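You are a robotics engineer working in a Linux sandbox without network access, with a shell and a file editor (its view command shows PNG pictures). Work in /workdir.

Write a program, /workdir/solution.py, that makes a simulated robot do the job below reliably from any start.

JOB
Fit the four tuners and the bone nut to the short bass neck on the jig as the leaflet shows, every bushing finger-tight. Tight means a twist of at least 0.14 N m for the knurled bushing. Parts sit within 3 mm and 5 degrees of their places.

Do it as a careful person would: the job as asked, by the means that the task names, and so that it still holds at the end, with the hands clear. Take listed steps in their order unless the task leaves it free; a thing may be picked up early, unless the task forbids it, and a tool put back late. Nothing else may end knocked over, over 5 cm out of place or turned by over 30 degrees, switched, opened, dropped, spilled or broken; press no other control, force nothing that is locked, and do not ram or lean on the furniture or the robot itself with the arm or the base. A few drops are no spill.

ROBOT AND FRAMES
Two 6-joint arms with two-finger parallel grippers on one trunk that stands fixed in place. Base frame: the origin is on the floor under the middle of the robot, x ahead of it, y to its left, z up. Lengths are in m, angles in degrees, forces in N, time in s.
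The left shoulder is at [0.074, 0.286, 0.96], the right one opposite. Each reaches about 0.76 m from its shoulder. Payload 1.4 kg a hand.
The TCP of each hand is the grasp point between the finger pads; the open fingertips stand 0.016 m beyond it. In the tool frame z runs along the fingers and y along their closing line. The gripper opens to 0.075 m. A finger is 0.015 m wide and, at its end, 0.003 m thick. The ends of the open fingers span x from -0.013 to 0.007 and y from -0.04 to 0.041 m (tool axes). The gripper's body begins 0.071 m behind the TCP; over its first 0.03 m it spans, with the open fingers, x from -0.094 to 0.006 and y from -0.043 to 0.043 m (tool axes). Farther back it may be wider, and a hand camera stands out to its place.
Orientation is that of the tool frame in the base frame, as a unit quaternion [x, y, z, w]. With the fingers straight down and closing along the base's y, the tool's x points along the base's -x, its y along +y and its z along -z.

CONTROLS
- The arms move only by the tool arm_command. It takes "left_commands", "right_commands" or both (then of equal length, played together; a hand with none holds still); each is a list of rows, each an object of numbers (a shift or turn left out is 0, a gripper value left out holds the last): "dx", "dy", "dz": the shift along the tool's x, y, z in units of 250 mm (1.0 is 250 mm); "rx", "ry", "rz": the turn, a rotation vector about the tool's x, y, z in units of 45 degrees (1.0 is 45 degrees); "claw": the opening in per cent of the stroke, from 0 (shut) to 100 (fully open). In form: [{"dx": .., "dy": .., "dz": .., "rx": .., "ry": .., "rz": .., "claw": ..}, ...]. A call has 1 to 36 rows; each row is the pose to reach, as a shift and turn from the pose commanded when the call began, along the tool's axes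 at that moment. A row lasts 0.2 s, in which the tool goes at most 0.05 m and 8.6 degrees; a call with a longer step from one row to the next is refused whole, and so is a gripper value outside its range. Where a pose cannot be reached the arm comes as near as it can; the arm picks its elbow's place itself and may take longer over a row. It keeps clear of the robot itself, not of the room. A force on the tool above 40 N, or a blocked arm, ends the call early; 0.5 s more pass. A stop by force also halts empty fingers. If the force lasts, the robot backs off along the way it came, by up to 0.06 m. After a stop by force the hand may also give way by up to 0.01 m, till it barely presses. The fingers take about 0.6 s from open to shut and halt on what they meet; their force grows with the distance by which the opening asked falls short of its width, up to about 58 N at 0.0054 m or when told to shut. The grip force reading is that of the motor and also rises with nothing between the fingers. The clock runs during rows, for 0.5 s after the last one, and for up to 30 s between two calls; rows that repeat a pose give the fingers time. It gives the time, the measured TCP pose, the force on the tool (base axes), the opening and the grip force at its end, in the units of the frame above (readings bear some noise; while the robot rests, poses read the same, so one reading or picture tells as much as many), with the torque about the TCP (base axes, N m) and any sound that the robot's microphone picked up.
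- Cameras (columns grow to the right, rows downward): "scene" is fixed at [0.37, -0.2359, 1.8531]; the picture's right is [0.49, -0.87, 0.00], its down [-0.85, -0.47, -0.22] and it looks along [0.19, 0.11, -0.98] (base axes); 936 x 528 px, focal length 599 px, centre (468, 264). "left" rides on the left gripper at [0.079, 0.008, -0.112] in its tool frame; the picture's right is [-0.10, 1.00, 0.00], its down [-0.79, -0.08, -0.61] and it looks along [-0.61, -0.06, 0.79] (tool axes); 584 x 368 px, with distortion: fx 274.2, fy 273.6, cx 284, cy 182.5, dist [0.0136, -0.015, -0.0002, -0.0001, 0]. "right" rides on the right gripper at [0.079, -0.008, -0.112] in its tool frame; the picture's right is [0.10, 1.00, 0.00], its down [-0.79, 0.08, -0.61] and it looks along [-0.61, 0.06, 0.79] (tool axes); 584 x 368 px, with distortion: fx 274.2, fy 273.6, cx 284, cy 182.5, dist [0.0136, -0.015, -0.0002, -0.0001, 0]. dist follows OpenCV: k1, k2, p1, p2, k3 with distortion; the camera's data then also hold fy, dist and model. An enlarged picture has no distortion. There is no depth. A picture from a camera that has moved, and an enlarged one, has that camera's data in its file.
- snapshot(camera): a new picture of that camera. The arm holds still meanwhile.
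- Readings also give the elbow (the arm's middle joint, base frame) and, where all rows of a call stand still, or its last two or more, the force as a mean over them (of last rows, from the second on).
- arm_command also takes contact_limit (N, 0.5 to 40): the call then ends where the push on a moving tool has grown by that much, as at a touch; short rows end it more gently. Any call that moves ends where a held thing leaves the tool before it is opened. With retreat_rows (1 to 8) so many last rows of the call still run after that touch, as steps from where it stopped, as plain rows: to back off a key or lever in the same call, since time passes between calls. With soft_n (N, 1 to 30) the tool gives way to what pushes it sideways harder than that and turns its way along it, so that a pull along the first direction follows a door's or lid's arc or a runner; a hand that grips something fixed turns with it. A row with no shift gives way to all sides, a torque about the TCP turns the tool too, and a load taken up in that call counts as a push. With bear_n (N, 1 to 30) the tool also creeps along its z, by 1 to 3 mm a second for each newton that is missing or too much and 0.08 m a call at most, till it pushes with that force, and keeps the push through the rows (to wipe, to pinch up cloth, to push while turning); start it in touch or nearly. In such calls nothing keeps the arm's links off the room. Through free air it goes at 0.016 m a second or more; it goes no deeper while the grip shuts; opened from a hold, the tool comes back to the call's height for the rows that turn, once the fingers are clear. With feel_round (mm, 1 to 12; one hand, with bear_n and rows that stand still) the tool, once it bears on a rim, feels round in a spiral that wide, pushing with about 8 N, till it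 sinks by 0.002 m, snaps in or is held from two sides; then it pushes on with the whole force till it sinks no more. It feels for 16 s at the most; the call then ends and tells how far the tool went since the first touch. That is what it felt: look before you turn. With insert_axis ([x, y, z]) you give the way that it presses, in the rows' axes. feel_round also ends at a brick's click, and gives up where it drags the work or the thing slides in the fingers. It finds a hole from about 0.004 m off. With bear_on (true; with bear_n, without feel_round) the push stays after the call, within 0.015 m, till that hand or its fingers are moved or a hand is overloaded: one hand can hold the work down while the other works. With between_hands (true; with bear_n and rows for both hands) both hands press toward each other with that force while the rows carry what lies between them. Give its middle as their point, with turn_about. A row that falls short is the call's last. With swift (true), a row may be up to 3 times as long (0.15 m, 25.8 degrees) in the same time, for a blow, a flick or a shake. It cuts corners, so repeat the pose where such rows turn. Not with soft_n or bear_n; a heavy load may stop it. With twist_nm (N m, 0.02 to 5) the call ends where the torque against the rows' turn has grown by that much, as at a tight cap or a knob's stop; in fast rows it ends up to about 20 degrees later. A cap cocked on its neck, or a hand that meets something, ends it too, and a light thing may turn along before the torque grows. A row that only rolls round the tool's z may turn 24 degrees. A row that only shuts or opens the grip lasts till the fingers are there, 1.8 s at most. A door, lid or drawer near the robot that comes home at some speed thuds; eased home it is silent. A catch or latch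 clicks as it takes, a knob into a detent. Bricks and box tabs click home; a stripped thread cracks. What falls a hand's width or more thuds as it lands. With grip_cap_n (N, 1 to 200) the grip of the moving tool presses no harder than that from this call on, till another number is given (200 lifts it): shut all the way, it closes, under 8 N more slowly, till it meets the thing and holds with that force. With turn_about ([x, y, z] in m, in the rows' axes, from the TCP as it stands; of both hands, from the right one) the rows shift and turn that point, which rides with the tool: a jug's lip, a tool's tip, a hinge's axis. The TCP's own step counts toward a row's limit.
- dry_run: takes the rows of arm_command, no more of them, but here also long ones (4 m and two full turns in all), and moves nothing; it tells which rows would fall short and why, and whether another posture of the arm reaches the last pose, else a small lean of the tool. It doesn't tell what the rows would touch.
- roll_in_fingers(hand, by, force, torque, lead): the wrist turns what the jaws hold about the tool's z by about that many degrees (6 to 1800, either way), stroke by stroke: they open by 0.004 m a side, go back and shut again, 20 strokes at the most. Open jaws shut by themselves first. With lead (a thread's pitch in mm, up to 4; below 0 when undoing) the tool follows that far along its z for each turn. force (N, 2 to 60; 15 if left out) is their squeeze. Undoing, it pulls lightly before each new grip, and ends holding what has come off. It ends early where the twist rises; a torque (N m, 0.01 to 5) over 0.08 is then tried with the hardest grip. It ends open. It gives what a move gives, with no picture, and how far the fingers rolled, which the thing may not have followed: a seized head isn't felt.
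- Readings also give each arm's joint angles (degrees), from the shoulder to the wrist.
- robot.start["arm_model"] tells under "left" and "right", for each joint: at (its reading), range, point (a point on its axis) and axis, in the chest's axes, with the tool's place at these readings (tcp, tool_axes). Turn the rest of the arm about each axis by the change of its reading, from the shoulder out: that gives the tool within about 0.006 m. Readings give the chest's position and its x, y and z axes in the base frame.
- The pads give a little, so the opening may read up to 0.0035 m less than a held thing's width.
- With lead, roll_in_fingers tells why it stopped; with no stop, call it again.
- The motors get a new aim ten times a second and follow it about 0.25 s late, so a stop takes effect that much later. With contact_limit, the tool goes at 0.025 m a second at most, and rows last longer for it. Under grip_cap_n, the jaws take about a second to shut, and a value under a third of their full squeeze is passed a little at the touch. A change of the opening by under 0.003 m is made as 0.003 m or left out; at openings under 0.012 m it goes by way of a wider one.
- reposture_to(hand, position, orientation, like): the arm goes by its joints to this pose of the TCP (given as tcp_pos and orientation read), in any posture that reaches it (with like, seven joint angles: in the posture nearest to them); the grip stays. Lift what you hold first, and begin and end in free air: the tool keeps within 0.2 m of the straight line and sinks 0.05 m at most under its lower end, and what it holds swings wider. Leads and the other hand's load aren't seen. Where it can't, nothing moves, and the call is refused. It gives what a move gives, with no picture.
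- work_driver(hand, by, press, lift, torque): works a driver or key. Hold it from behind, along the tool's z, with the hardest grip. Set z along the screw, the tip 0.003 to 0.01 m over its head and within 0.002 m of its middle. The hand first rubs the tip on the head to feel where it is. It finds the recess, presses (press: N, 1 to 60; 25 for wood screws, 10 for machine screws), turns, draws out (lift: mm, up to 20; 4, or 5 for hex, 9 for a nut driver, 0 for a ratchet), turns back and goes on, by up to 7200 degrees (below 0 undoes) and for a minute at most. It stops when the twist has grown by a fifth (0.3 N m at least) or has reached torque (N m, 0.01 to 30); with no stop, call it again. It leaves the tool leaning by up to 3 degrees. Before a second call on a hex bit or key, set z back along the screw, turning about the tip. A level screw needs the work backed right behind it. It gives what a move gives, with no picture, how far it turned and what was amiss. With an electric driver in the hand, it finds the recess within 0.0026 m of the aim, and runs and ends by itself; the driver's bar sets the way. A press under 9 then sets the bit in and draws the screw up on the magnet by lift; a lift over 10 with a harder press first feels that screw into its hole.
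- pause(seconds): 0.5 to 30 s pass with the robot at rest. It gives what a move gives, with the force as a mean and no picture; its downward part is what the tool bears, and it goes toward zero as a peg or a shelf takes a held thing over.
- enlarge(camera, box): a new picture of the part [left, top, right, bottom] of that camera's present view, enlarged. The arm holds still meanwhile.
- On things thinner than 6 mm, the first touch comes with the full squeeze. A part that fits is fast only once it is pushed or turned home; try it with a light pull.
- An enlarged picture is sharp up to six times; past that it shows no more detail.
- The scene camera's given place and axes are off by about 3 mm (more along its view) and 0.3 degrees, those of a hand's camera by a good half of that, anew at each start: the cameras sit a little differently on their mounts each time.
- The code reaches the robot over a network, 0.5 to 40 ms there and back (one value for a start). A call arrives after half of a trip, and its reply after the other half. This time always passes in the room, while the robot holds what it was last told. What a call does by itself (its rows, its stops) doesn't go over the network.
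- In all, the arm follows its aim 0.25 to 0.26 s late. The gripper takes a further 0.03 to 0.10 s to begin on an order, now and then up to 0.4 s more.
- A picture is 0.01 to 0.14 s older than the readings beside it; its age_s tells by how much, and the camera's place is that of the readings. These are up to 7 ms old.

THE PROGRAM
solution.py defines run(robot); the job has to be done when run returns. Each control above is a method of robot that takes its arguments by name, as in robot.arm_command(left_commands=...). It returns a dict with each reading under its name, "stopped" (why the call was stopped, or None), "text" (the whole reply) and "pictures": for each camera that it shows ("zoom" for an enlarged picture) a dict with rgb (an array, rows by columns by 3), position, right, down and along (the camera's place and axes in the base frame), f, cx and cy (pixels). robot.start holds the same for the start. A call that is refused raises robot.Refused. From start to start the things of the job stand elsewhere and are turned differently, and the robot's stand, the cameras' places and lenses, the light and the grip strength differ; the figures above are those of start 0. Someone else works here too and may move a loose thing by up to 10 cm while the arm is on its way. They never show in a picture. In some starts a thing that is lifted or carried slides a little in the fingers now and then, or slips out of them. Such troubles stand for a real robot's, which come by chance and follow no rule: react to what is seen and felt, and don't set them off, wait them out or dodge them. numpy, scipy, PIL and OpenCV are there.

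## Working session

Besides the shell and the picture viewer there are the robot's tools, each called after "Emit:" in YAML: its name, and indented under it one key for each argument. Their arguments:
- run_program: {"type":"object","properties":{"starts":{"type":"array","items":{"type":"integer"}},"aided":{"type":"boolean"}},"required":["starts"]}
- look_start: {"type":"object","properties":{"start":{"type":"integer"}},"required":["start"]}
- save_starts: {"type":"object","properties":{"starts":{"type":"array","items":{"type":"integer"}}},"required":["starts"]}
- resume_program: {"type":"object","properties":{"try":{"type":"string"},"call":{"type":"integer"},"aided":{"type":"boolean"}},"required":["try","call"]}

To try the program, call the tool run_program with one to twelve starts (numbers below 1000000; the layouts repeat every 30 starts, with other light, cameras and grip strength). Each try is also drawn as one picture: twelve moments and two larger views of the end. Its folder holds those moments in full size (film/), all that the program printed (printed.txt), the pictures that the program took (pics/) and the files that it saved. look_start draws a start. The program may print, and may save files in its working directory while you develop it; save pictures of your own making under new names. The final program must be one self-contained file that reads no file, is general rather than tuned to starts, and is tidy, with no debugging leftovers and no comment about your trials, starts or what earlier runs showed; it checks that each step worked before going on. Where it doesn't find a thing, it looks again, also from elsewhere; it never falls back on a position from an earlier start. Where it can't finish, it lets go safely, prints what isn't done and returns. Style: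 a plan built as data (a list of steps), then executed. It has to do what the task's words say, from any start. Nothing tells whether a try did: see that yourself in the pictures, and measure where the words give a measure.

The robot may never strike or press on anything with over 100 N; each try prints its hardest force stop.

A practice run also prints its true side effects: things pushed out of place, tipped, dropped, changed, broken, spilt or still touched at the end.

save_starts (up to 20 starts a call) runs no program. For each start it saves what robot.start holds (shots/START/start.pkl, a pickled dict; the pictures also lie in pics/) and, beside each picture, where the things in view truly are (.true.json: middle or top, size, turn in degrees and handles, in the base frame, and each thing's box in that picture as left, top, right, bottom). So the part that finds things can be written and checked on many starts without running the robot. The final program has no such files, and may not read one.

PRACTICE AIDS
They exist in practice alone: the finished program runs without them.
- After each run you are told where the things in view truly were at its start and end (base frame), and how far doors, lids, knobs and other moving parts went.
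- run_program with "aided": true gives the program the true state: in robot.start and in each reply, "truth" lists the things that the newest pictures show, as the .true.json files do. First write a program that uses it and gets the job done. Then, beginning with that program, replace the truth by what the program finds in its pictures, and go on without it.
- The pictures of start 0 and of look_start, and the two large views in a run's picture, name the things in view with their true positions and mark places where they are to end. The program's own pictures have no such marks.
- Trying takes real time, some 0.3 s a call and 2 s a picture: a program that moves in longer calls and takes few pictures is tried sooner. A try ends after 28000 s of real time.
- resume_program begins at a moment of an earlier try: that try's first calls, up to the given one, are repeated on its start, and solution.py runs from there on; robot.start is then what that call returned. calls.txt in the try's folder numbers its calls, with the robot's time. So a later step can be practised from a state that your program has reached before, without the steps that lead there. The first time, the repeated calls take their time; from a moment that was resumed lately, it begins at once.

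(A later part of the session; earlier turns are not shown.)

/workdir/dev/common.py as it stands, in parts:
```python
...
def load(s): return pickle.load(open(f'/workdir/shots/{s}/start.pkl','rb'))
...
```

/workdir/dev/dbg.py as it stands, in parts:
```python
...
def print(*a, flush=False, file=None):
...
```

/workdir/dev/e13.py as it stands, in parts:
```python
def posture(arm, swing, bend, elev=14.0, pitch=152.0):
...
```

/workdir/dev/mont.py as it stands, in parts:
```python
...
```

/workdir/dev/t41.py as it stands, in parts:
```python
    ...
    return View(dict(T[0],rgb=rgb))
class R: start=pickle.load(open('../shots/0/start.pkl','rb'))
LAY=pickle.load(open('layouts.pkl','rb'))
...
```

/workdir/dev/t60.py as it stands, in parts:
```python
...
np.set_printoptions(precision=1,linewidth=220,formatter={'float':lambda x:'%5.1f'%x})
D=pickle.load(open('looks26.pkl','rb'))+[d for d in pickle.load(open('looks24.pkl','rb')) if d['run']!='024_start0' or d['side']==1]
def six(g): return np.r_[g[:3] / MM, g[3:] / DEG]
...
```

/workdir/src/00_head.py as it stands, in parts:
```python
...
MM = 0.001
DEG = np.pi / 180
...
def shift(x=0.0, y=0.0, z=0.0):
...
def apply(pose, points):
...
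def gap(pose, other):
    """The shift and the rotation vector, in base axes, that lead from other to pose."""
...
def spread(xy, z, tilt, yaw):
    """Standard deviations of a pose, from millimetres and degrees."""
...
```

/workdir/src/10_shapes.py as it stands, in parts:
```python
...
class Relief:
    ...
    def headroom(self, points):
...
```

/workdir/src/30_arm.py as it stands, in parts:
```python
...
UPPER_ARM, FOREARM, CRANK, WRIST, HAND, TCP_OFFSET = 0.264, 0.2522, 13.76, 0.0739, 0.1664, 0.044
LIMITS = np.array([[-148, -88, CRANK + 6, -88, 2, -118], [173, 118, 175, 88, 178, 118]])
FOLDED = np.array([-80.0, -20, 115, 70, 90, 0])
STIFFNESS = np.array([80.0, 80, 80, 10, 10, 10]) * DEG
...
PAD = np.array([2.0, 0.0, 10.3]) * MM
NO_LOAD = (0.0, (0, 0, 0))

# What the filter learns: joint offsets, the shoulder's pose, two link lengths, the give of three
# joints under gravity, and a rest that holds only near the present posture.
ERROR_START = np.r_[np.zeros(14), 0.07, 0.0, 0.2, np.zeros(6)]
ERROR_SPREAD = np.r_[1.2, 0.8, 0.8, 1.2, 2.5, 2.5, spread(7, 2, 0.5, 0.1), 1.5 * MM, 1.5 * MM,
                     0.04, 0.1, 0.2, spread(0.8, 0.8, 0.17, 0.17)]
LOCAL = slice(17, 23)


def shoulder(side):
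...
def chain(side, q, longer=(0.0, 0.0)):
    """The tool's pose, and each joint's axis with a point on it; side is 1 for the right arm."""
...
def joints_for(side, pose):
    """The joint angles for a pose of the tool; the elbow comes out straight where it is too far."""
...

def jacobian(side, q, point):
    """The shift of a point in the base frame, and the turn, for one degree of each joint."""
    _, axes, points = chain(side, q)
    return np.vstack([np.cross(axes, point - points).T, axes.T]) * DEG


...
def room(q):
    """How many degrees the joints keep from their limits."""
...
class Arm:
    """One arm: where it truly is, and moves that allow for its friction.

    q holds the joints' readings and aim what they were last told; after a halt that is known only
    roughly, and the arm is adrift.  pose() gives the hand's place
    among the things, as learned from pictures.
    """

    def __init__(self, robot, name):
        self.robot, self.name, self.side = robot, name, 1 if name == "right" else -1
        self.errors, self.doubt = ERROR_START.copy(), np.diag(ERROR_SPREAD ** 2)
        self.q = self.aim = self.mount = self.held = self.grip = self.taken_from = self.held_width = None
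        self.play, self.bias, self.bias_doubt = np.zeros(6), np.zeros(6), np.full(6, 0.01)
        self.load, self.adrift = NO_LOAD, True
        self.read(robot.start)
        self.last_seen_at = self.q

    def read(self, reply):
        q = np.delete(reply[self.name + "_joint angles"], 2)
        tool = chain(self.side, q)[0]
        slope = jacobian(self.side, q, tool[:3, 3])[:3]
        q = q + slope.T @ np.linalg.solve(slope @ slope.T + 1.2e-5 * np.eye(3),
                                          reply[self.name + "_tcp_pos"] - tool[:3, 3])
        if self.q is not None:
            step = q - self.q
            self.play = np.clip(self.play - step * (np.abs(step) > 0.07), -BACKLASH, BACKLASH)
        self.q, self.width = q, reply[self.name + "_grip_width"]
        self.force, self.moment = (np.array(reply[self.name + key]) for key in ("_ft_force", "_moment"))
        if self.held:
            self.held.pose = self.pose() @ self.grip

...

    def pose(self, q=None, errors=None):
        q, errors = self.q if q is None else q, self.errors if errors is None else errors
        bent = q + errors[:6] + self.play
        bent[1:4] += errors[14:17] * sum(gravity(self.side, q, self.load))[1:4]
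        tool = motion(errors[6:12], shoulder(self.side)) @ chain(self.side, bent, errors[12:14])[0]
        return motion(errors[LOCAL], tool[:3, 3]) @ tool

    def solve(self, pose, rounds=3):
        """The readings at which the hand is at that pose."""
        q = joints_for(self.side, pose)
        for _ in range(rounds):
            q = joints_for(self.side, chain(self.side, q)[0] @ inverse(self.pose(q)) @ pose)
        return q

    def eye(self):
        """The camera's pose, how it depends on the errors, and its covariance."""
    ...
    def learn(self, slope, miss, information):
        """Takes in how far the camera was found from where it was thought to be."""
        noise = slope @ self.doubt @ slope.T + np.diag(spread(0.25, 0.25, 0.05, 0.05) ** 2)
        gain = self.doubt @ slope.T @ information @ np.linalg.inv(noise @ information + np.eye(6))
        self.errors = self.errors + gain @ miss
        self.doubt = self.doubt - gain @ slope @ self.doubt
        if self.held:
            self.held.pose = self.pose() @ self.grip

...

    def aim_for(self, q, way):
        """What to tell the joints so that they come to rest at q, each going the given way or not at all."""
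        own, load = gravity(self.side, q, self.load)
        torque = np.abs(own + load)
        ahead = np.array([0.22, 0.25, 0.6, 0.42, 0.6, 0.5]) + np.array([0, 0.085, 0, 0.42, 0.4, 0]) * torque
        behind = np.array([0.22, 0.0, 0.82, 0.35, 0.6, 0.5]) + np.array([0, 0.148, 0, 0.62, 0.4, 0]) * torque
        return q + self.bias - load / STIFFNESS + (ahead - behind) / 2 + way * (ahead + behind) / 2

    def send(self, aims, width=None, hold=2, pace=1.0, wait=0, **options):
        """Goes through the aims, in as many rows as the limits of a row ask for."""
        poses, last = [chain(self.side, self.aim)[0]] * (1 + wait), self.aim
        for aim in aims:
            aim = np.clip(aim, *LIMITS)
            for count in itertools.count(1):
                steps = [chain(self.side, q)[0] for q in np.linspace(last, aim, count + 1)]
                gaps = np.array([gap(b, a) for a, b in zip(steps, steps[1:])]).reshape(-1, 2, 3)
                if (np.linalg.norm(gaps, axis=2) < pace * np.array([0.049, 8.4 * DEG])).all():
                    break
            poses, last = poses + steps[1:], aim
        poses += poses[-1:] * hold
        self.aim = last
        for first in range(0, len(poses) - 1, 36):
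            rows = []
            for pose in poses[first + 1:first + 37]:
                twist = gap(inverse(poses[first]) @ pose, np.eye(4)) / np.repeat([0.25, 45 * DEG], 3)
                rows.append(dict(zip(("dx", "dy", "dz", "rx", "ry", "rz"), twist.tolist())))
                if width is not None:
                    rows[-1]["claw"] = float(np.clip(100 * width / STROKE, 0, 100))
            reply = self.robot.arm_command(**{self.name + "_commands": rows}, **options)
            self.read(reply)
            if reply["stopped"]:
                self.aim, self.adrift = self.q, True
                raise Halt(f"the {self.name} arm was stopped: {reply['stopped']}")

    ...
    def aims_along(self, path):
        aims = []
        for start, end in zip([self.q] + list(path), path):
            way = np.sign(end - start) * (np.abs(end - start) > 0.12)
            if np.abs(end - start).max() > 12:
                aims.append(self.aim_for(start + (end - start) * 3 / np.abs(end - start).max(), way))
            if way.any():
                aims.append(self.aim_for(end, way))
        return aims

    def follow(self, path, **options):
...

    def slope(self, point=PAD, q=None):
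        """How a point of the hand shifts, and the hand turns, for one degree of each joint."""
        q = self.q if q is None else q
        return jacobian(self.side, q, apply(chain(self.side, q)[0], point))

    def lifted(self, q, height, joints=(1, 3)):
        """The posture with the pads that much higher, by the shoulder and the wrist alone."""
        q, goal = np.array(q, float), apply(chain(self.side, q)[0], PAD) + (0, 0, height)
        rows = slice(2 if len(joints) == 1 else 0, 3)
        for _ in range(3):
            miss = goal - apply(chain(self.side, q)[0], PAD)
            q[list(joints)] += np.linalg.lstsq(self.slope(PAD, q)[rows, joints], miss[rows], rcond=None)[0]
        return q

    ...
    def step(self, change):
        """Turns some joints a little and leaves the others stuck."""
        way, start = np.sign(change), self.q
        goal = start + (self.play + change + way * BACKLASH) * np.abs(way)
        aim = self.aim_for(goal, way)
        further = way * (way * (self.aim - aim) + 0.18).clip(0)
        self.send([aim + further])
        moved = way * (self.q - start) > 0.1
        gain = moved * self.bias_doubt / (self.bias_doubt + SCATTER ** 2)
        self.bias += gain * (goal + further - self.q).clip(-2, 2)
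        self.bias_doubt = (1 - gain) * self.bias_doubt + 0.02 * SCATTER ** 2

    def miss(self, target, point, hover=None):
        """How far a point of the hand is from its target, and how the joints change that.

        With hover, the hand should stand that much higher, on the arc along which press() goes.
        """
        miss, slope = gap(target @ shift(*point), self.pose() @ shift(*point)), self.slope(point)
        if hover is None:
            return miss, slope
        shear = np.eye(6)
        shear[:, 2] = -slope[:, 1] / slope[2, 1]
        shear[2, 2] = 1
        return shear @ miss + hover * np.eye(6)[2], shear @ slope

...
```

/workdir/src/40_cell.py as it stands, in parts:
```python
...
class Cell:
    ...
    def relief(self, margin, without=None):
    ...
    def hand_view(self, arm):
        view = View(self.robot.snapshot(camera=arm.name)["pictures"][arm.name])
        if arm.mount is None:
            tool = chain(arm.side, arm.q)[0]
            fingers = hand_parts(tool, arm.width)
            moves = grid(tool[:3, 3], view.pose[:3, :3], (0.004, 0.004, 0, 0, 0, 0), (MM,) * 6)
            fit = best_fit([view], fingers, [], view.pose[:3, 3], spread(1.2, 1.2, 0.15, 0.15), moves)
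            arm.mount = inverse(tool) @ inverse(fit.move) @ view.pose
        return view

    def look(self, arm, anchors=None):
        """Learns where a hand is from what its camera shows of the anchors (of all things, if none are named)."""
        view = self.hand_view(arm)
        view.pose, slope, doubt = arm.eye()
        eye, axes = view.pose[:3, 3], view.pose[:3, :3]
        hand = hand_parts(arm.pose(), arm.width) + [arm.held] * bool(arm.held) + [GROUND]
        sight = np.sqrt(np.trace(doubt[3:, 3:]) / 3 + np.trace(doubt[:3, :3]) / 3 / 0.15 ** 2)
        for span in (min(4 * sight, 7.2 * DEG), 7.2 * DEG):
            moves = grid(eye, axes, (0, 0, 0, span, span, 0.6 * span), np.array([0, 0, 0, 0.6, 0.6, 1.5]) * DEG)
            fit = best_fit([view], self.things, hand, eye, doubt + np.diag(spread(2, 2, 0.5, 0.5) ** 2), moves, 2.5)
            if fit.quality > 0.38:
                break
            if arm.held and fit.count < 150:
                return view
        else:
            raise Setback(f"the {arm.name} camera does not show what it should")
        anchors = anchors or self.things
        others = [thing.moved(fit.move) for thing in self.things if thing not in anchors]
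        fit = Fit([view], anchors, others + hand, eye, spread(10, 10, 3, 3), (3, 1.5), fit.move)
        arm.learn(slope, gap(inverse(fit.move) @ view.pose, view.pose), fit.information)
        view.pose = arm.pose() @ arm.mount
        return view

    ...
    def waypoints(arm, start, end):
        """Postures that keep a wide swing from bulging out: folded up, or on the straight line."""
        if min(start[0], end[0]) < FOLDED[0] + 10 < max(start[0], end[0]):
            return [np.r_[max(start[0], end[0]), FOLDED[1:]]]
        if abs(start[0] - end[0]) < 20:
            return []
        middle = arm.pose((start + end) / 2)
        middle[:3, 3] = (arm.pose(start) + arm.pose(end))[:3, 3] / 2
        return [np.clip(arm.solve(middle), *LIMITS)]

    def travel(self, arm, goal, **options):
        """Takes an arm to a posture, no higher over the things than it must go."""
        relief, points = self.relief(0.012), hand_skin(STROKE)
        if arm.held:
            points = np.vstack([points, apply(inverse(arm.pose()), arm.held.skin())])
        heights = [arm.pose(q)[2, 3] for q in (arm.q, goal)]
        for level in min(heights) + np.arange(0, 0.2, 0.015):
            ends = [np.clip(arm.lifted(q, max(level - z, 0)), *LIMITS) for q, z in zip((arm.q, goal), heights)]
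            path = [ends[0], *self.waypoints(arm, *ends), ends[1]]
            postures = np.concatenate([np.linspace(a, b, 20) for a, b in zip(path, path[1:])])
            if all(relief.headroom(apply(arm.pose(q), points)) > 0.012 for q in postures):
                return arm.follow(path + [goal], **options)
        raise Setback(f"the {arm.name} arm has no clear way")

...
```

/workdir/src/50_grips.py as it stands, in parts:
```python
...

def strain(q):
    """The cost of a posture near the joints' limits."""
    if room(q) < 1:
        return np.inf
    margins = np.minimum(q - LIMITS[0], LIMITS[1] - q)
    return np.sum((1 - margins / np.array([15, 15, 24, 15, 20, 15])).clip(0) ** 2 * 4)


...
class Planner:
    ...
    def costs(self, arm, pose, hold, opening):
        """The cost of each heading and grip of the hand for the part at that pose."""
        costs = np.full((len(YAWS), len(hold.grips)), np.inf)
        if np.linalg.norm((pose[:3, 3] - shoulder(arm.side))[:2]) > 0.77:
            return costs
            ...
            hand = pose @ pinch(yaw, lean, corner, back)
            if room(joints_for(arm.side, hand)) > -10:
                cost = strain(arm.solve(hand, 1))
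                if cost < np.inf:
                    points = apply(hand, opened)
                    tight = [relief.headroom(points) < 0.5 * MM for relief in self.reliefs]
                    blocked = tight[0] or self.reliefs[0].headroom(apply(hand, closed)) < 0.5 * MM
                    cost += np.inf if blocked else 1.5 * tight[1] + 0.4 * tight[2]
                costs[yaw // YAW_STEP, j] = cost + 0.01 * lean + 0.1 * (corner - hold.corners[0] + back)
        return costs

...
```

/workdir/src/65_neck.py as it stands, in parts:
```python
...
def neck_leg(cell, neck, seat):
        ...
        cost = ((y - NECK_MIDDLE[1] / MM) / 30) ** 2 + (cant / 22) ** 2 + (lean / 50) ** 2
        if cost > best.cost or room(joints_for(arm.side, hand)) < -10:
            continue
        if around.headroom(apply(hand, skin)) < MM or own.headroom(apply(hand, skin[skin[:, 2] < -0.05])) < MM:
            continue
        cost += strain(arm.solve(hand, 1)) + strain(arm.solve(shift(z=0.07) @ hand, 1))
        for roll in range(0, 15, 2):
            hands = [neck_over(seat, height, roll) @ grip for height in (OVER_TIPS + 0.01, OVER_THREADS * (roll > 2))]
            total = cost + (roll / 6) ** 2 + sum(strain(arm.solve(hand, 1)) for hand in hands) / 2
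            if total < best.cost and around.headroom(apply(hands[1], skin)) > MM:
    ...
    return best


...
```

```bash
cd /workdir; cp -r src /tmp/src_before_rework; python - <<'EOF'
import re
p='src/30_arm.py';s=open(p).read()
def rep(a,b):
    global s
    assert s.count(a)==1,(s.count(a),a)
    s=s.replace(a,b)
rep("CRANK + 6, -88","CRANK + 10, -88")
rep('''# What the filter learns: joint offsets, the shoulder's pose, two link lengths, the give of three
# joints under gravity, and a rest that holds only near the present posture.
ERROR_START = np.r_[np.zeros(14), 0.07, 0.0, 0.2, np.zeros(6)]
ERROR_SPREAD = np.r_[1.2, 0.8, 0.8, 1.2, 2.5, 2.5, spread(7, 2, 0.5, 0.1), 1.5 * MM, 1.5 * MM,
                     0.04, 0.1, 0.2, spread(0.8, 0.8, 0.17, 0.17)]
LOCAL = slice(17, 23)
''','''# What the filter learns: joint offsets, the shoulder's pose, two link lengths, the give of three
# joints under gravity, a rest that holds only near the present posture, and a shift of the tool.
ERROR_START = np.r_[np.zeros(14), 0.06, 0.0, 0.24, np.zeros(6), 0, 0, 3 * MM]
ERROR_SPREAD = np.r_[0.6, 0.8, 0.6, 3.2, 1.6, 2.2, spread(6, 2, 0.5, 0.15), MM, MM,
                     0.04, 0.1, 0.2, spread(0.8, 0.8, 0.17, 0.17), 3.5 * MM, 1.5 * MM, 2 * MM]
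LOCAL, TOOL_SHIFT = slice(17, 23), slice(23, 26)
UPRIGHT = np.array([0.0, 30, 90, 60, 90, 0])
''')
rep('''def jacobian(side, q, point):
    """The shift of a point in the base frame, and the turn, for one degree of each joint."""
    _, axes, points = chain(side, q)
    return np.vstack([np.cross(axes, point - points).T, axes.T]) * DEG
''','''def jacobian(side, q, point=(0, 0, 0)):
    """The shift of a point that rides with the tool, and the tool's turn, for one degree of each joint."""
    tool, axes, points = chain(side, q)
    return np.vstack([np.cross(axes, apply(tool, point) - points).T, axes.T]) * DEG
''')
rep('''    q holds the joints' readings and aim what they were last told; after a halt that is known only
    roughly, and the arm is adrift.  pose() gives the hand's place
    among the things, as learned from pictures.
    """
''','''    aim holds what the joints were last told; after a halt that is known only roughly, and the arm
    is adrift.  q holds their readings plus the nudge, and is what postures are planned in.
    pose() gives the hand's place among the things, as learned from pictures.
    """
''')
rep('''        self.q = self.aim = self.mount''','''        self.q = self.reading = self.aim = self.mount''')
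rep('''        self.load, self.adrift = NO_LOAD, True
        self.read(robot.start)
''','''        self.load, self.adrift, self.offset_slope = NO_LOAD, True, jacobian(self.side, UPRIGHT)[:3]
        self.read(robot.start)
''')
rep('''        q = np.delete(reply[self.name + "_joint angles"], 2)
        tool = chain(self.side, q)[0]
        slope = jacobian(self.side, q, tool[:3, 3])[:3]
        q = q + slope.T @ np.linalg.solve(slope @ slope.T + 1.2e-5 * np.eye(3),
                                          reply[self.name + "_tcp_pos"] - tool[:3, 3])
        if self.q is not None:
''','''        rounded = np.delete(reply[self.name + "_joint angles"], 2)
        slope = jacobian(self.side, rounded)[:3]
        miss = reply[self.name + "_tcp_pos"] - chain(self.side, rounded)[0][:3, 3]
        self.reading = rounded + slope.T @ np.linalg.solve(slope @ slope.T + 1.2e-5 * np.eye(3), miss)
        q = self.reading + self.nudge(self.reading)
        if self.q is not None:
''')
rep('''    def pose(self, q=None, errors=None):
        q, errors = self.q if q is None else q, self.errors if errors is None else errors
''','''    def nudge(self, reading, errors=None):
        """How far the joints stand from a reading, so that their offsets hardly shift an upright tool.

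        It grows as the elbow straightens, and follows the reading by about a degree a row.
        """
        errors = self.errors if errors is None else errors
        shift_by = errors[TOOL_SHIFT] - self.offset_slope @ errors[:6]
        return np.linalg.solve(jacobian(self.side, reading), np.r_[shift_by, 0, 0, 0])

    def spare_bend(self, q, reading):
        """How far the elbow is from the straightest that any reading gives, for readings near that one."""
        return np.sqrt(max((q[2] - CRANK) ** 2 - 4 * self.nudge(reading)[2] * (reading[2] - CRANK), 0))

    def reading_for(self, q):
        reading = np.maximum(q, np.where(np.arange(6) == 2, LIMITS[0], -np.inf))
        for _ in range(4):
            reading[2] = max((q[2] + CRANK + self.spare_bend(q, reading)) / 2, LIMITS[0, 2])
            reading = np.where(np.arange(6) == 2, reading, q - self.nudge(reading))
        return reading

    def pose(self, q=None, errors=None):
        if q is None:
            q = self.q if errors is None else self.reading + self.nudge(self.reading, errors)
        errors = self.errors if errors is None else errors
''')
rep('''        """The readings at which the hand is at that pose."""''','''        """The posture in which the hand is at that pose."""''')
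rep('''        self.doubt = self.doubt - gain @ slope @ self.doubt
''','''        self.doubt = self.doubt - gain @ slope @ self.doubt
        self.q = self.reading + self.nudge(self.reading)
''')
rep('''    def aim_for(self, q, way):
        """What to tell the joints so that they come to rest at q, each going the given way or not at all."""
''','''    def lead(self, q, way):
        """How far the joints' aim has to lead so that they come to rest at q, each going that way or not at all."""
''')
rep('''        return q + self.bias - load / STIFFNESS + (ahead - behind) / 2 + way * (ahead + behind) / 2

''','''        return self.bias - load / STIFFNESS + (ahead - behind) / 2 + way * (ahead + behind) / 2

    def aim_for(self, q, way):
        return self.reading_for(q) + self.lead(q, way)

    def rows_between(self, start, end, pace):
        """The tool's poses from one aim to another, close enough for a row each and for the nudge to keep up."""
        count = 1
        while True:
            aims = np.linspace(start, end, count + 1)
            poses = [chain(self.side, aim)[0] for aim in aims]
            gaps = np.array([gap(b, a) for a, b in zip(poses, poses[1:])]).reshape(-1, 2, 3)
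            nudges = np.abs(np.diff([[*self.nudge(aim), 100 / (aim[2] - CRANK)] for aim in aims], axis=0))
            excess = max((np.linalg.norm(gaps, axis=2) / (0.049, 8.4 * DEG)).max() / pace,
                         (nudges[:, :6].max(1) + nudges[:, 6]).max() / 1.1)
            if excess < 1:
                return poses[1:]
            count = int(count * excess) + 1

''')
rep('''            aim = np.clip(aim, *LIMITS)
            for count in itertools.count(1):
                steps = [chain(self.side, q)[0] for q in np.linspace(last, aim, count + 1)]
                gaps = np.array([gap(b, a) for a, b in zip(steps, steps[1:])]).reshape(-1, 2, 3)
                if (np.linalg.norm(gaps, axis=2) < pace * np.array([0.049, 8.4 * DEG])).all():
                    break
            poses, last = poses + steps[1:], aim
''','''            aim = np.clip(aim, *LIMITS)
            poses, last = poses + self.rows_between(last, aim, pace), aim
''')
rep("self.aim, self.adrift = self.q, True","self.aim, self.adrift = self.reading, True")
rep('''            if way.any():
                aims.append(self.aim_for(end, way))
''','''            if way.any():
                pieces = int(abs(end[2] - start[2]) / 25) + 1
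                aims += [self.aim_for(q, way) for q in np.linspace(start, end, pieces + 1)[1:]]
''')
rep('''    def slope(self, point=PAD, q=None):
        """How a point of the hand shifts, and the hand turns, for one degree of each joint."""
        q = self.q if q is None else q
        return jacobian(self.side, q, apply(chain(self.side, q)[0], point))

''','')
rep("np.linalg.lstsq(self.slope(PAD, q)[rows, joints]","np.linalg.lstsq(jacobian(self.side, q, PAD)[rows, joints]")
rep("self.pose() @ shift(*point)), self.slope(point)","self.pose() @ shift(*point)), jacobian(self.side, self.q, point)")
rep('''        aim = self.aim_for(goal, way)
        further = way * (way * (self.aim - aim) + 0.18).clip(0)
        self.send([aim + further])
''','''        lead = self.lead(goal, way)
        further = way * (way * (self.aim - self.reading - (goal - start + lead)) + 0.18).clip(0)
        expected = self.reading_for(goal) + further
        self.send([expected + lead])
''')
rep("gain * (goal + further - self.q).clip(-2, 2)","gain * (expected - self.reading).clip(-2, 2)")
open(p,'w').write(s)

p='src/40_cell.py';s=open(p).read()
rep("tool = chain(arm.side, arm.q)[0]","tool = chain(arm.side, arm.reading)[0]")
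rep("for span in (min(4 * sight, 7.2 * DEG), 7.2 * DEG):","for span in (min(4 * sight, 7.2 * DEG), 9.6 * DEG):")
open(p,'w').write(s)

p='src/50_grips.py';s=open(p).read()
rep('''def strain(q):
    """The cost of a posture near the joints' limits."""
    if room(q) < 1:
        return np.inf
    margins = np.minimum(q - LIMITS[0], LIMITS[1] - q)
    return np.sum((1 - margins / np.array([15, 15, 24, 15, 20, 15])).clip(0) ** 2 * 4)
''','''def strain(arm, hand):
    """The cost of a pose of the hand that takes the joints near their limits."""
    if room(joints_for(arm.side, hand)) < -14:
        return np.inf
    q = arm.solve(hand, 1)
    if room(q) > 1:
        q[2] = min(q[2], CRANK + arm.spare_bend(q, q))
    margins = np.minimum(q - LIMITS[0], LIMITS[1] - q)
    return np.sum((1 - margins / np.array([15, 15, 20, 15, 20, 15])).clip(0) ** 2 * 4) if room(q) > 1 else np.inf
''')
rep('''            if room(joints_for(arm.side, hand)) > -10:
                cost = strain(arm.solve(hand, 1))
                if cost < np.inf:
                    points = apply(hand, opened)
                    tight = [relief.headroom(points) < 0.5 * MM for relief in self.reliefs]
                    blocked = tight[0] or self.reliefs[0].headroom(apply(hand, closed)) < 0.5 * MM
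                    cost += np.inf if blocked else 1.5 * tight[1] + 0.4 * tight[2]
''','''            cost = strain(arm, hand)
            if cost < np.inf:
                points = apply(hand, opened)
                tight = [relief.headroom(points) < 0.5 * MM for relief in self.reliefs]
                blocked = tight[0] or self.reliefs[0].headroom(apply(hand, closed)) < 0.5 * MM
                cost += np.inf if blocked else 1.5 * tight[1] + 0.4 * tight[2]
''')
open(p,'w').write(s)

p='src/65_neck.py';s=open(p).read()
rep('''        if cost > best.cost or room(joints_for(arm.side, hand)) < -10:
            continue
''','''        if cost > best.cost or cost + strain(arm, hand) >= best.cost:
            continue
''')
rep("cost += strain(arm.solve(hand, 1)) + strain(arm.solve(shift(z=0.07) @ hand, 1))","cost += strain(arm, hand) + strain(arm, shift(z=0.07) @ hand)")
rep("sum(strain(arm.solve(hand, 1)) for hand in hands)","sum(strain(arm, hand) for hand in hands)")
open(p,'w').write(s)
EOF
grep -n "slope(" src/*.py; cat dev/t52.py | head -40; python - <<'EOF'
import pickle
D=pickle.load(open('/workdir/dev/looks26.pkl','rb'));print(len(D),D[0].keys())
EOF
```

```text
from lib import *
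np.set_printoptions(precision=1,formatter={'float':lambda x:'%5.1f'%x})
def six(g): return np.r_[g[:3] / MM, g[3:] / DEG]
def truepose(e):
    c=cell_of(e.get('after',e['state']));a=[a for a in c.arms if a.name==e['arm']][0]
    v=unpack(e['view']);v.pose=a.pose()@a.mount
    eye,axes=v.pose[:3,3],v.pose[:3,:3]
    hand=hand_parts(a.pose(),a.width)+[a.held]*bool(a.held)+[GROUND]
    best=None
    for span in (2,13):
        moves=grid(eye,axes,(0,0,0,span*DEG,min(span,5)*DEG,2*DEG),np.array([0,0,0,.6,.6,1.5])*DEG)
        for rep in range(2):
            f=best_fit([v],c.things,hand,eye,spread(15,15,5,5),moves,2.5,5)
            if best is None or f.quality>best.quality: best=f
            break
        if best.quality>0.55: break
    f=Fit([v],c.things,hand,eye,spread(15,15,5,5),(6,3,1.5),best.move)
    tool=inverse(f.move)@v.pose@inverse(a.mount)
    return a,tool,f
if __name__=='__main__':
    r,lo,hi=sys.argv[1],int(sys.argv[2]),int(sys.argv[3])
    for e in log(r):
        if e['tag']=='look' and lo<=e['n']<=hi:
            a,tool,f=truepose(e)
            print(e['n'],e['arm'][0],'q %.2f n %4d'%(f.quality,f.count),'q',a.q,'true-filter',six(gap(tool,a.pose())),'dq',joints_for(a.side,tool)-a.q,'g',sum(gravity(a.side,a.q,a.load))[1:5],a.held and a.held.kind)
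794 dict_keys(['run', 'n', 't', 'side', 'q', 'play', 'tool', 'filt', 'quality', 'count', 'info', 'load', 'held', 'mount', 'errors', 'last'])
```

```bash
cd /workdir; python - <<'EOF'
p='src/30_arm.py';s=open(p).read()
def rep(a,b):
    global s
    assert s.count(a)==1,(s.count(a),a)
    s=s.replace(a,b)
a=s.index("    def spare_bend(");b=s.index("    def pose(self")
s=s[:a]+'''    def lost_bend(self, q):
        """The square of the least bend that the nudge leaves the elbow; below zero where it straightens it."""
        return 4 * self.nudge(q)[2] * (q[2] - CRANK)

    def reachable(self, q):
        """The posture within the joints' limits; where the elbow would be too straight, the hand falls short."""
        q = q + max(LIMITS[0, 2] - q[2], 0) * BEND
        least = CRANK + np.sqrt(LEAST_BEND ** 2 + max(self.lost_bend(q), 0))
        return np.clip(q + max(least - q[2], 0) * BEND, *LIMITS)

    def reading_for(self, q):
        reading = q = self.reachable(q)
        for _ in range(3):
            elbow = (q[2] + CRANK + np.sqrt(max((q[2] - CRANK) ** 2 - self.lost_bend(reading), 0))) / 2
            reading = q - self.nudge(reading + (elbow - reading[2]) * BEND)
        return reading

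'''+s[b:]
rep("LIMITS = np.array([[-148, -88, CRANK + 10,","LEAST_BEND, BEND = 10, np.array([0, -0.49, 1, -0.51, 0, 0])\nLIMITS = np.array([[-148, -88, CRANK + LEAST_BEND,")
open(p,'w').write(s)
p='src/50_grips.py';s=open(p).read()
rep("q[2] = min(q[2], CRANK + arm.spare_bend(q, q))","q[2] = CRANK + np.sqrt(max((q[2] - CRANK) ** 2 - max(arm.lost_bend(q), 0), 0))")
open(p,'w').write(s)
p='src/40_cell.py';s=open(p).read()
rep("return [np.clip(arm.solve(middle), *LIMITS)]","return [arm.reachable(arm.solve(middle))]")
rep("ends = [np.clip(arm.lifted(q, max(level - z, 0)), *LIMITS) for q, z","ends = [arm.reachable(arm.lifted(q, max(level - z, 0))) for q, z")
open(p,'w').write(s)
EOF
cat > dev/t61.py <<'EOF'
"""Replays recorded looks through the filter."""
from lib import *
np.set_printoptions(precision=1,linewidth=220,formatter={'float':lambda x:'%5.1f'%x})
D=pickle.load(open('looks26.pkl','rb'))+[d for d in pickle.load(open('looks24.pkl','rb')) if d['run']!='024_start0' or d['side']==1]
def six(g): return np.r_[g[:3] / MM, g[3:] / DEG]
def steady(d):
    s=d['last']
    return s is None or abs(s['q0'][2]-s['q1'][2])<1.5 or min(s['q0'][2],s['q1'][2])>62
class R: start=pickle.load(open('../shots/0/start.pkl','rb'))
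def replay(key,verbose=False):
    r,side=key;a=Arm(R,'right' if side>0 else 'left');out=[];last=None
    for d in D:
        if d['run']==r and d['side']==side and d['quality']>0.5 and d['count']>200 and steady(d):
            a.reading,a.play,a.load,a.mount=d['q'],d['play'],d['load'],d['mount'];a.q=a.reading+a.nudge(a.reading)
            eye,slope,doubt=a.eye();true=d['tool']@a.mount
            m=six(gap(d['tool']@shift(*PAD),a.pose()@shift(*PAD)));far=999 if last is None else np.abs(last-d['q']).max();last=d['q']
            a.learn(slope,gap(true,eye),d['info'])
            out.append(np.r_[far,d['q'][2],m,d['held']=='neck'])
            if verbose and far>5: print(d['n'],d['q'],m,'c',(a.errors[TOOL_SHIFT]-a.offset_slope@a.errors[:6])/MM,d['held'])
    return a,np.array(out)
if __name__=='__main__':
    al=[]
    for key in sorted({(d['run'],d['side']) for d in D}):
        a,o=replay(key,len(sys.argv)>1 and sys.argv[1] in key[0])
        if len(o)<5: continue
        f=o[3:][o[3:,0]>8];al.append(f)
        print(key[0][4:].ljust(8),'%2d'%key[1],'%3d'%len(f),'first',o[0,2:8],'rms',np.sqrt((f[:,2:8]**2).mean(0)),'c',(a.errors[TOOL_SHIFT]-a.offset_slope@a.errors[:6])/MM,'d0',a.errors[:6],'sh',six(a.errors[6:12]),'rest',a.errors[TOOL_SHIFT]/MM,'len',a.errors[12:14]/MM)
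    f=np.concatenate(al)
    for lo,hi in((0,45),(45,60),(60,200)):
        g=f[(f[:,1]>lo)&(f[:,1]<=hi)];print(lo,hi,len(g),'rms',np.sqrt((g[:,2:8]**2).mean(0)),'max',np.abs(g[:,2:8]).max(0))
    a=Arm(R,'right')
    for c in (-.027,-.01,0,.01,.027):
        a.errors[TOOL_SHIFT]=c,.003,.004;w=0
        for b in (0,11,20,40,50,70,120):
            q=np.array([20,70,b+CRANK,10,60,30.]);r=a.reading_for(q);w=max(w,np.abs(r+a.nudge(r)-a.reachable(q)).max())
        print(c,'%.3f'%w,a.reachable(np.array([20,70,CRANK,10,60,30.])))
EOF
cd dev; time python t61.py
```

```text
start0    1   5 first [  2.9   0.1  -1.9  -0.6  -1.6  -0.4] rms [  0.5   0.6   0.2   0.2   0.2   0.1] c [ -1.9   2.5  -3.3] d0 [ -0.0  -0.8  -0.2  -0.1   0.9   0.3] sh [  2.4   0.5  -1.0  -0.1  -0.1  -0.0] rest [  0.8  -0.1   2.0] len [ -0.1  -0.3]
start2   -1  31 first [  0.2  -1.2  -1.6  -0.3   0.5  -4.5] rms [  0.9   1.1   0.7   0.2   0.3   0.2] c [  3.2  -1.3   0.2] d0 [ -0.0   0.2   0.0   1.3  -0.8  -4.2] sh [  1.8   0.3  -2.6   0.2  -0.7   0.0] rest [ -2.3  -0.1   0.3] len [  0.3   0.5]
start2    1   4 first [ -1.2   2.6   0.4   0.8  -0.6  -2.2] rms [  1.3   0.8   1.8   0.5   0.4   0.4] c [ -3.8   1.4   0.3] d0 [ -0.5  -0.3  -0.3  -0.2  -0.3   1.6] sh [ -1.2   1.7  -0.2  -0.1  -0.1  -0.0] rest [ -0.5   0.1   2.8] len [ -0.4   0.0]
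start3   -1  37 first [  2.7  -6.0  -1.0   0.9  -2.1  -0.7] rms [  1.1   1.1   0.8   0.3   0.4   0.3] c [ -0.4  -3.3   0.7] d0 [  0.1  -0.2   0.3  -0.8   1.0  -0.7] sh [ -1.8  -4.6  -3.3   0.0  -1.2  -0.0] rest [  1.5  -0.5  -0.0] len [  0.4   1.8]
start3    1   3 first [  5.2  -2.5   1.8  -1.9  -2.1   2.4] rms [  1.1   1.4   2.2   0.6   0.7   0.4] c [ -1.7   4.7   2.4] d0 [  0.5  -0.1  -0.1  -0.5   2.2  -2.0] sh [  2.5  -5.2  -0.1  -0.3  -0.4  -0.0] rest [  0.9  -0.5   2.9] len [  0.5   0.0]
start9   -1  43 first [  1.7  -5.5   0.3   0.6  -0.3   2.0] rms [  1.5   1.4   0.7   0.2   0.6   0.5] c [  2.5   0.9  -1.2] d0 [  0.4  -0.4   0.1   0.7   1.0   2.4] sh [  0.7  -5.2  -2.3  -0.0  -0.9  -0.0] rest [ -0.4  -0.3   1.4] len [  1.2   1.8]
start9    1   6 first [  2.0  -3.7  -0.4  -0.8  -1.2   0.1] rms [  1.5   1.3   1.3   0.5   0.5   0.1] c [  0.9   1.8  -0.2] d0 [  0.1  -0.6   0.2  -0.2   0.8   0.0] sh [  1.2  -3.8  -0.9  -0.3  -0.5  -0.0] rest [  1.3  -0.3   2.2] len [ -0.4  -0.3]
start0   -1  26 first [  3.9   3.1  -0.1   1.9   1.3   1.4] rms [  2.3   1.2   0.8   0.2   0.3   0.3] c [  7.6   1.8  -0.2] d0 [  0.6   0.2  -0.2   2.9   1.3   2.1] sh [  7.1  -0.9  -4.0  -0.1  -0.7  -0.0] rest [ -3.7   0.2   1.5] len [  0.5  -0.3]
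start0    1   8 first [  3.2   0.4  -2.1  -0.5  -1.6  -0.4] rms [  0.7   0.9   1.0   0.3   0.3   0.2] c [ -1.0   2.3  -2.2] d0 [  0.0  -0.5  -0.2  -0.1   1.0   0.3] sh [  1.9  -0.1  -1.8   0.2  -0.5  -0.0] rest [  1.4  -0.2   1.2] len [  0.1   0.2]
start10  -1  28 first [  3.5   1.1  -3.2  -1.5  -0.0   2.9] rms [  1.0   1.1   0.9   0.2   0.2   0.3] c [  3.1   1.9   0.0] d0 [ -0.5   0.1   0.0   0.8  -1.1   2.5] sh [  4.7   0.8  -3.4   0.1  -0.6   0.0] rest [ -0.6   0.1  -0.2] len [ -0.1  -1.2]
start11  -1  10 first [ -9.5  -5.6   3.8  -1.5  -2.8   1.8] rms [ 12.4   4.8   1.3   0.2   0.6   0.3] c [ -5.6   1.3  -0.2] d0 [ -0.1  -0.7  -0.1  -2.5  -0.7   1.9] sh [-15.3  -1.3   0.3   0.2   0.1  -0.1] rest [  6.7  -1.3   2.8] len [  2.1   1.3]
start11   1   2 first [ -7.4  -9.8  -0.2  -1.9   2.2  -0.5] rms [  1.7   2.2   0.9   0.3   0.1   0.1] c [ 12.6   1.1  -2.6] d0 [  0.2  -0.5   0.1   3.4   0.9   0.6] sh [ -5.0  -3.2  -0.1  -0.1  -0.4   0.0] rest [ -1.4  -0.1   3.0] len [ -0.2  -0.5]
start4   -1  14 first [  4.7  -5.2   1.5   2.1   6.1   0.3] rms [  1.5   1.9   1.0   0.3   0.3   0.3] c [ 29.4  -3.1  -2.1] d0 [  0.4   0.4  -0.0   6.7   2.2   0.9] sh [  7.5  -2.3  -4.7   0.3  -1.0  -0.0] rest [  0.7   0.0   0.9] len [  0.5  -1.1]
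start5   -1  19 first [  1.5  -1.0  -0.0  -0.7  -4.9   1.6] rms [  0.9   1.1   0.9   0.2   0.2   0.2] c [-16.2   4.5   0.3] d0 [  0.3  -0.2  -0.1  -3.8  -0.3   2.1] sh [  0.2  -1.3  -1.9   0.0  -0.4  -0.0] rest [  0.4   0.2  -1.1] len [  0.2  -1.2]
start6   -1  21 first [ -3.3   2.8  -1.1   2.8   2.0  -3.8] rms [  0.8   1.2   1.2   0.2   0.6   0.2] c [  9.4  -3.9  -1.3] d0 [  1.0  -0.7   0.5   2.7   2.8  -3.0] sh [  1.3   2.2   0.2  -0.4  -0.1  -0.0] rest [ -3.4   0.3   3.5] len [ -0.9   0.4]
start7   -1  25 first [  8.3   4.0   2.6   0.4   2.7  -0.8] rms [  1.9   2.0   1.0   0.3   0.3   0.2] c [ 13.2  -2.6   0.3] d0 [  0.0   0.1   0.2   3.4   0.2  -0.8] sh [ 11.5   6.4  -1.6   0.1  -0.8  -0.1] rest [ -2.2  -1.7   1.8] len [  0.3   0.3]
start8   -1  20 first [  0.1  -4.9  -3.6   0.1   0.8  -0.6] rms [  1.2   1.6   1.3   0.3   0.3   0.5] c [  7.8  -1.2  -1.3] d0 [  0.2  -0.3   0.4   1.6   0.5  -0.4] sh [  1.0  -5.0  -3.6  -0.1  -0.7  -0.0] rest [ -0.8  -0.5   0.2] len [ -0.2  -0.4]
0 45 72 rms [  4.9   2.1   1.1   0.3   0.6   0.4] max [ 38.3  11.2   3.4   1.0   2.3   1.1]
45 60 69 rms [  1.4   1.5   1.0   0.3   0.3   0.3] max [  4.9   3.3   3.3   1.0   1.0   1.0]
60 200 161 rms [  1.2   1.4   0.9   0.3   0.3   0.3] max [  4.8   5.3   4.7   0.8   2.2   1.7]
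-0.027 0.008 [ 20.0  46.5  61.7 -14.4  60.0  30.0]
-0.01 0.000 [ 20.0  56.5  41.4  -4.1  60.0  30.0]
0 0.000 [ 20.0  65.1  23.8   4.9  60.0  30.0]
0.01 0.000 [ 20.0  65.1  23.8   4.9  60.0  30.0]
0.027 0.018 [ 20.0  65.1  23.8   4.9  60.0  30.0]
real	0m6.899s
user	0m6.864s
sys	0m0.092s
```

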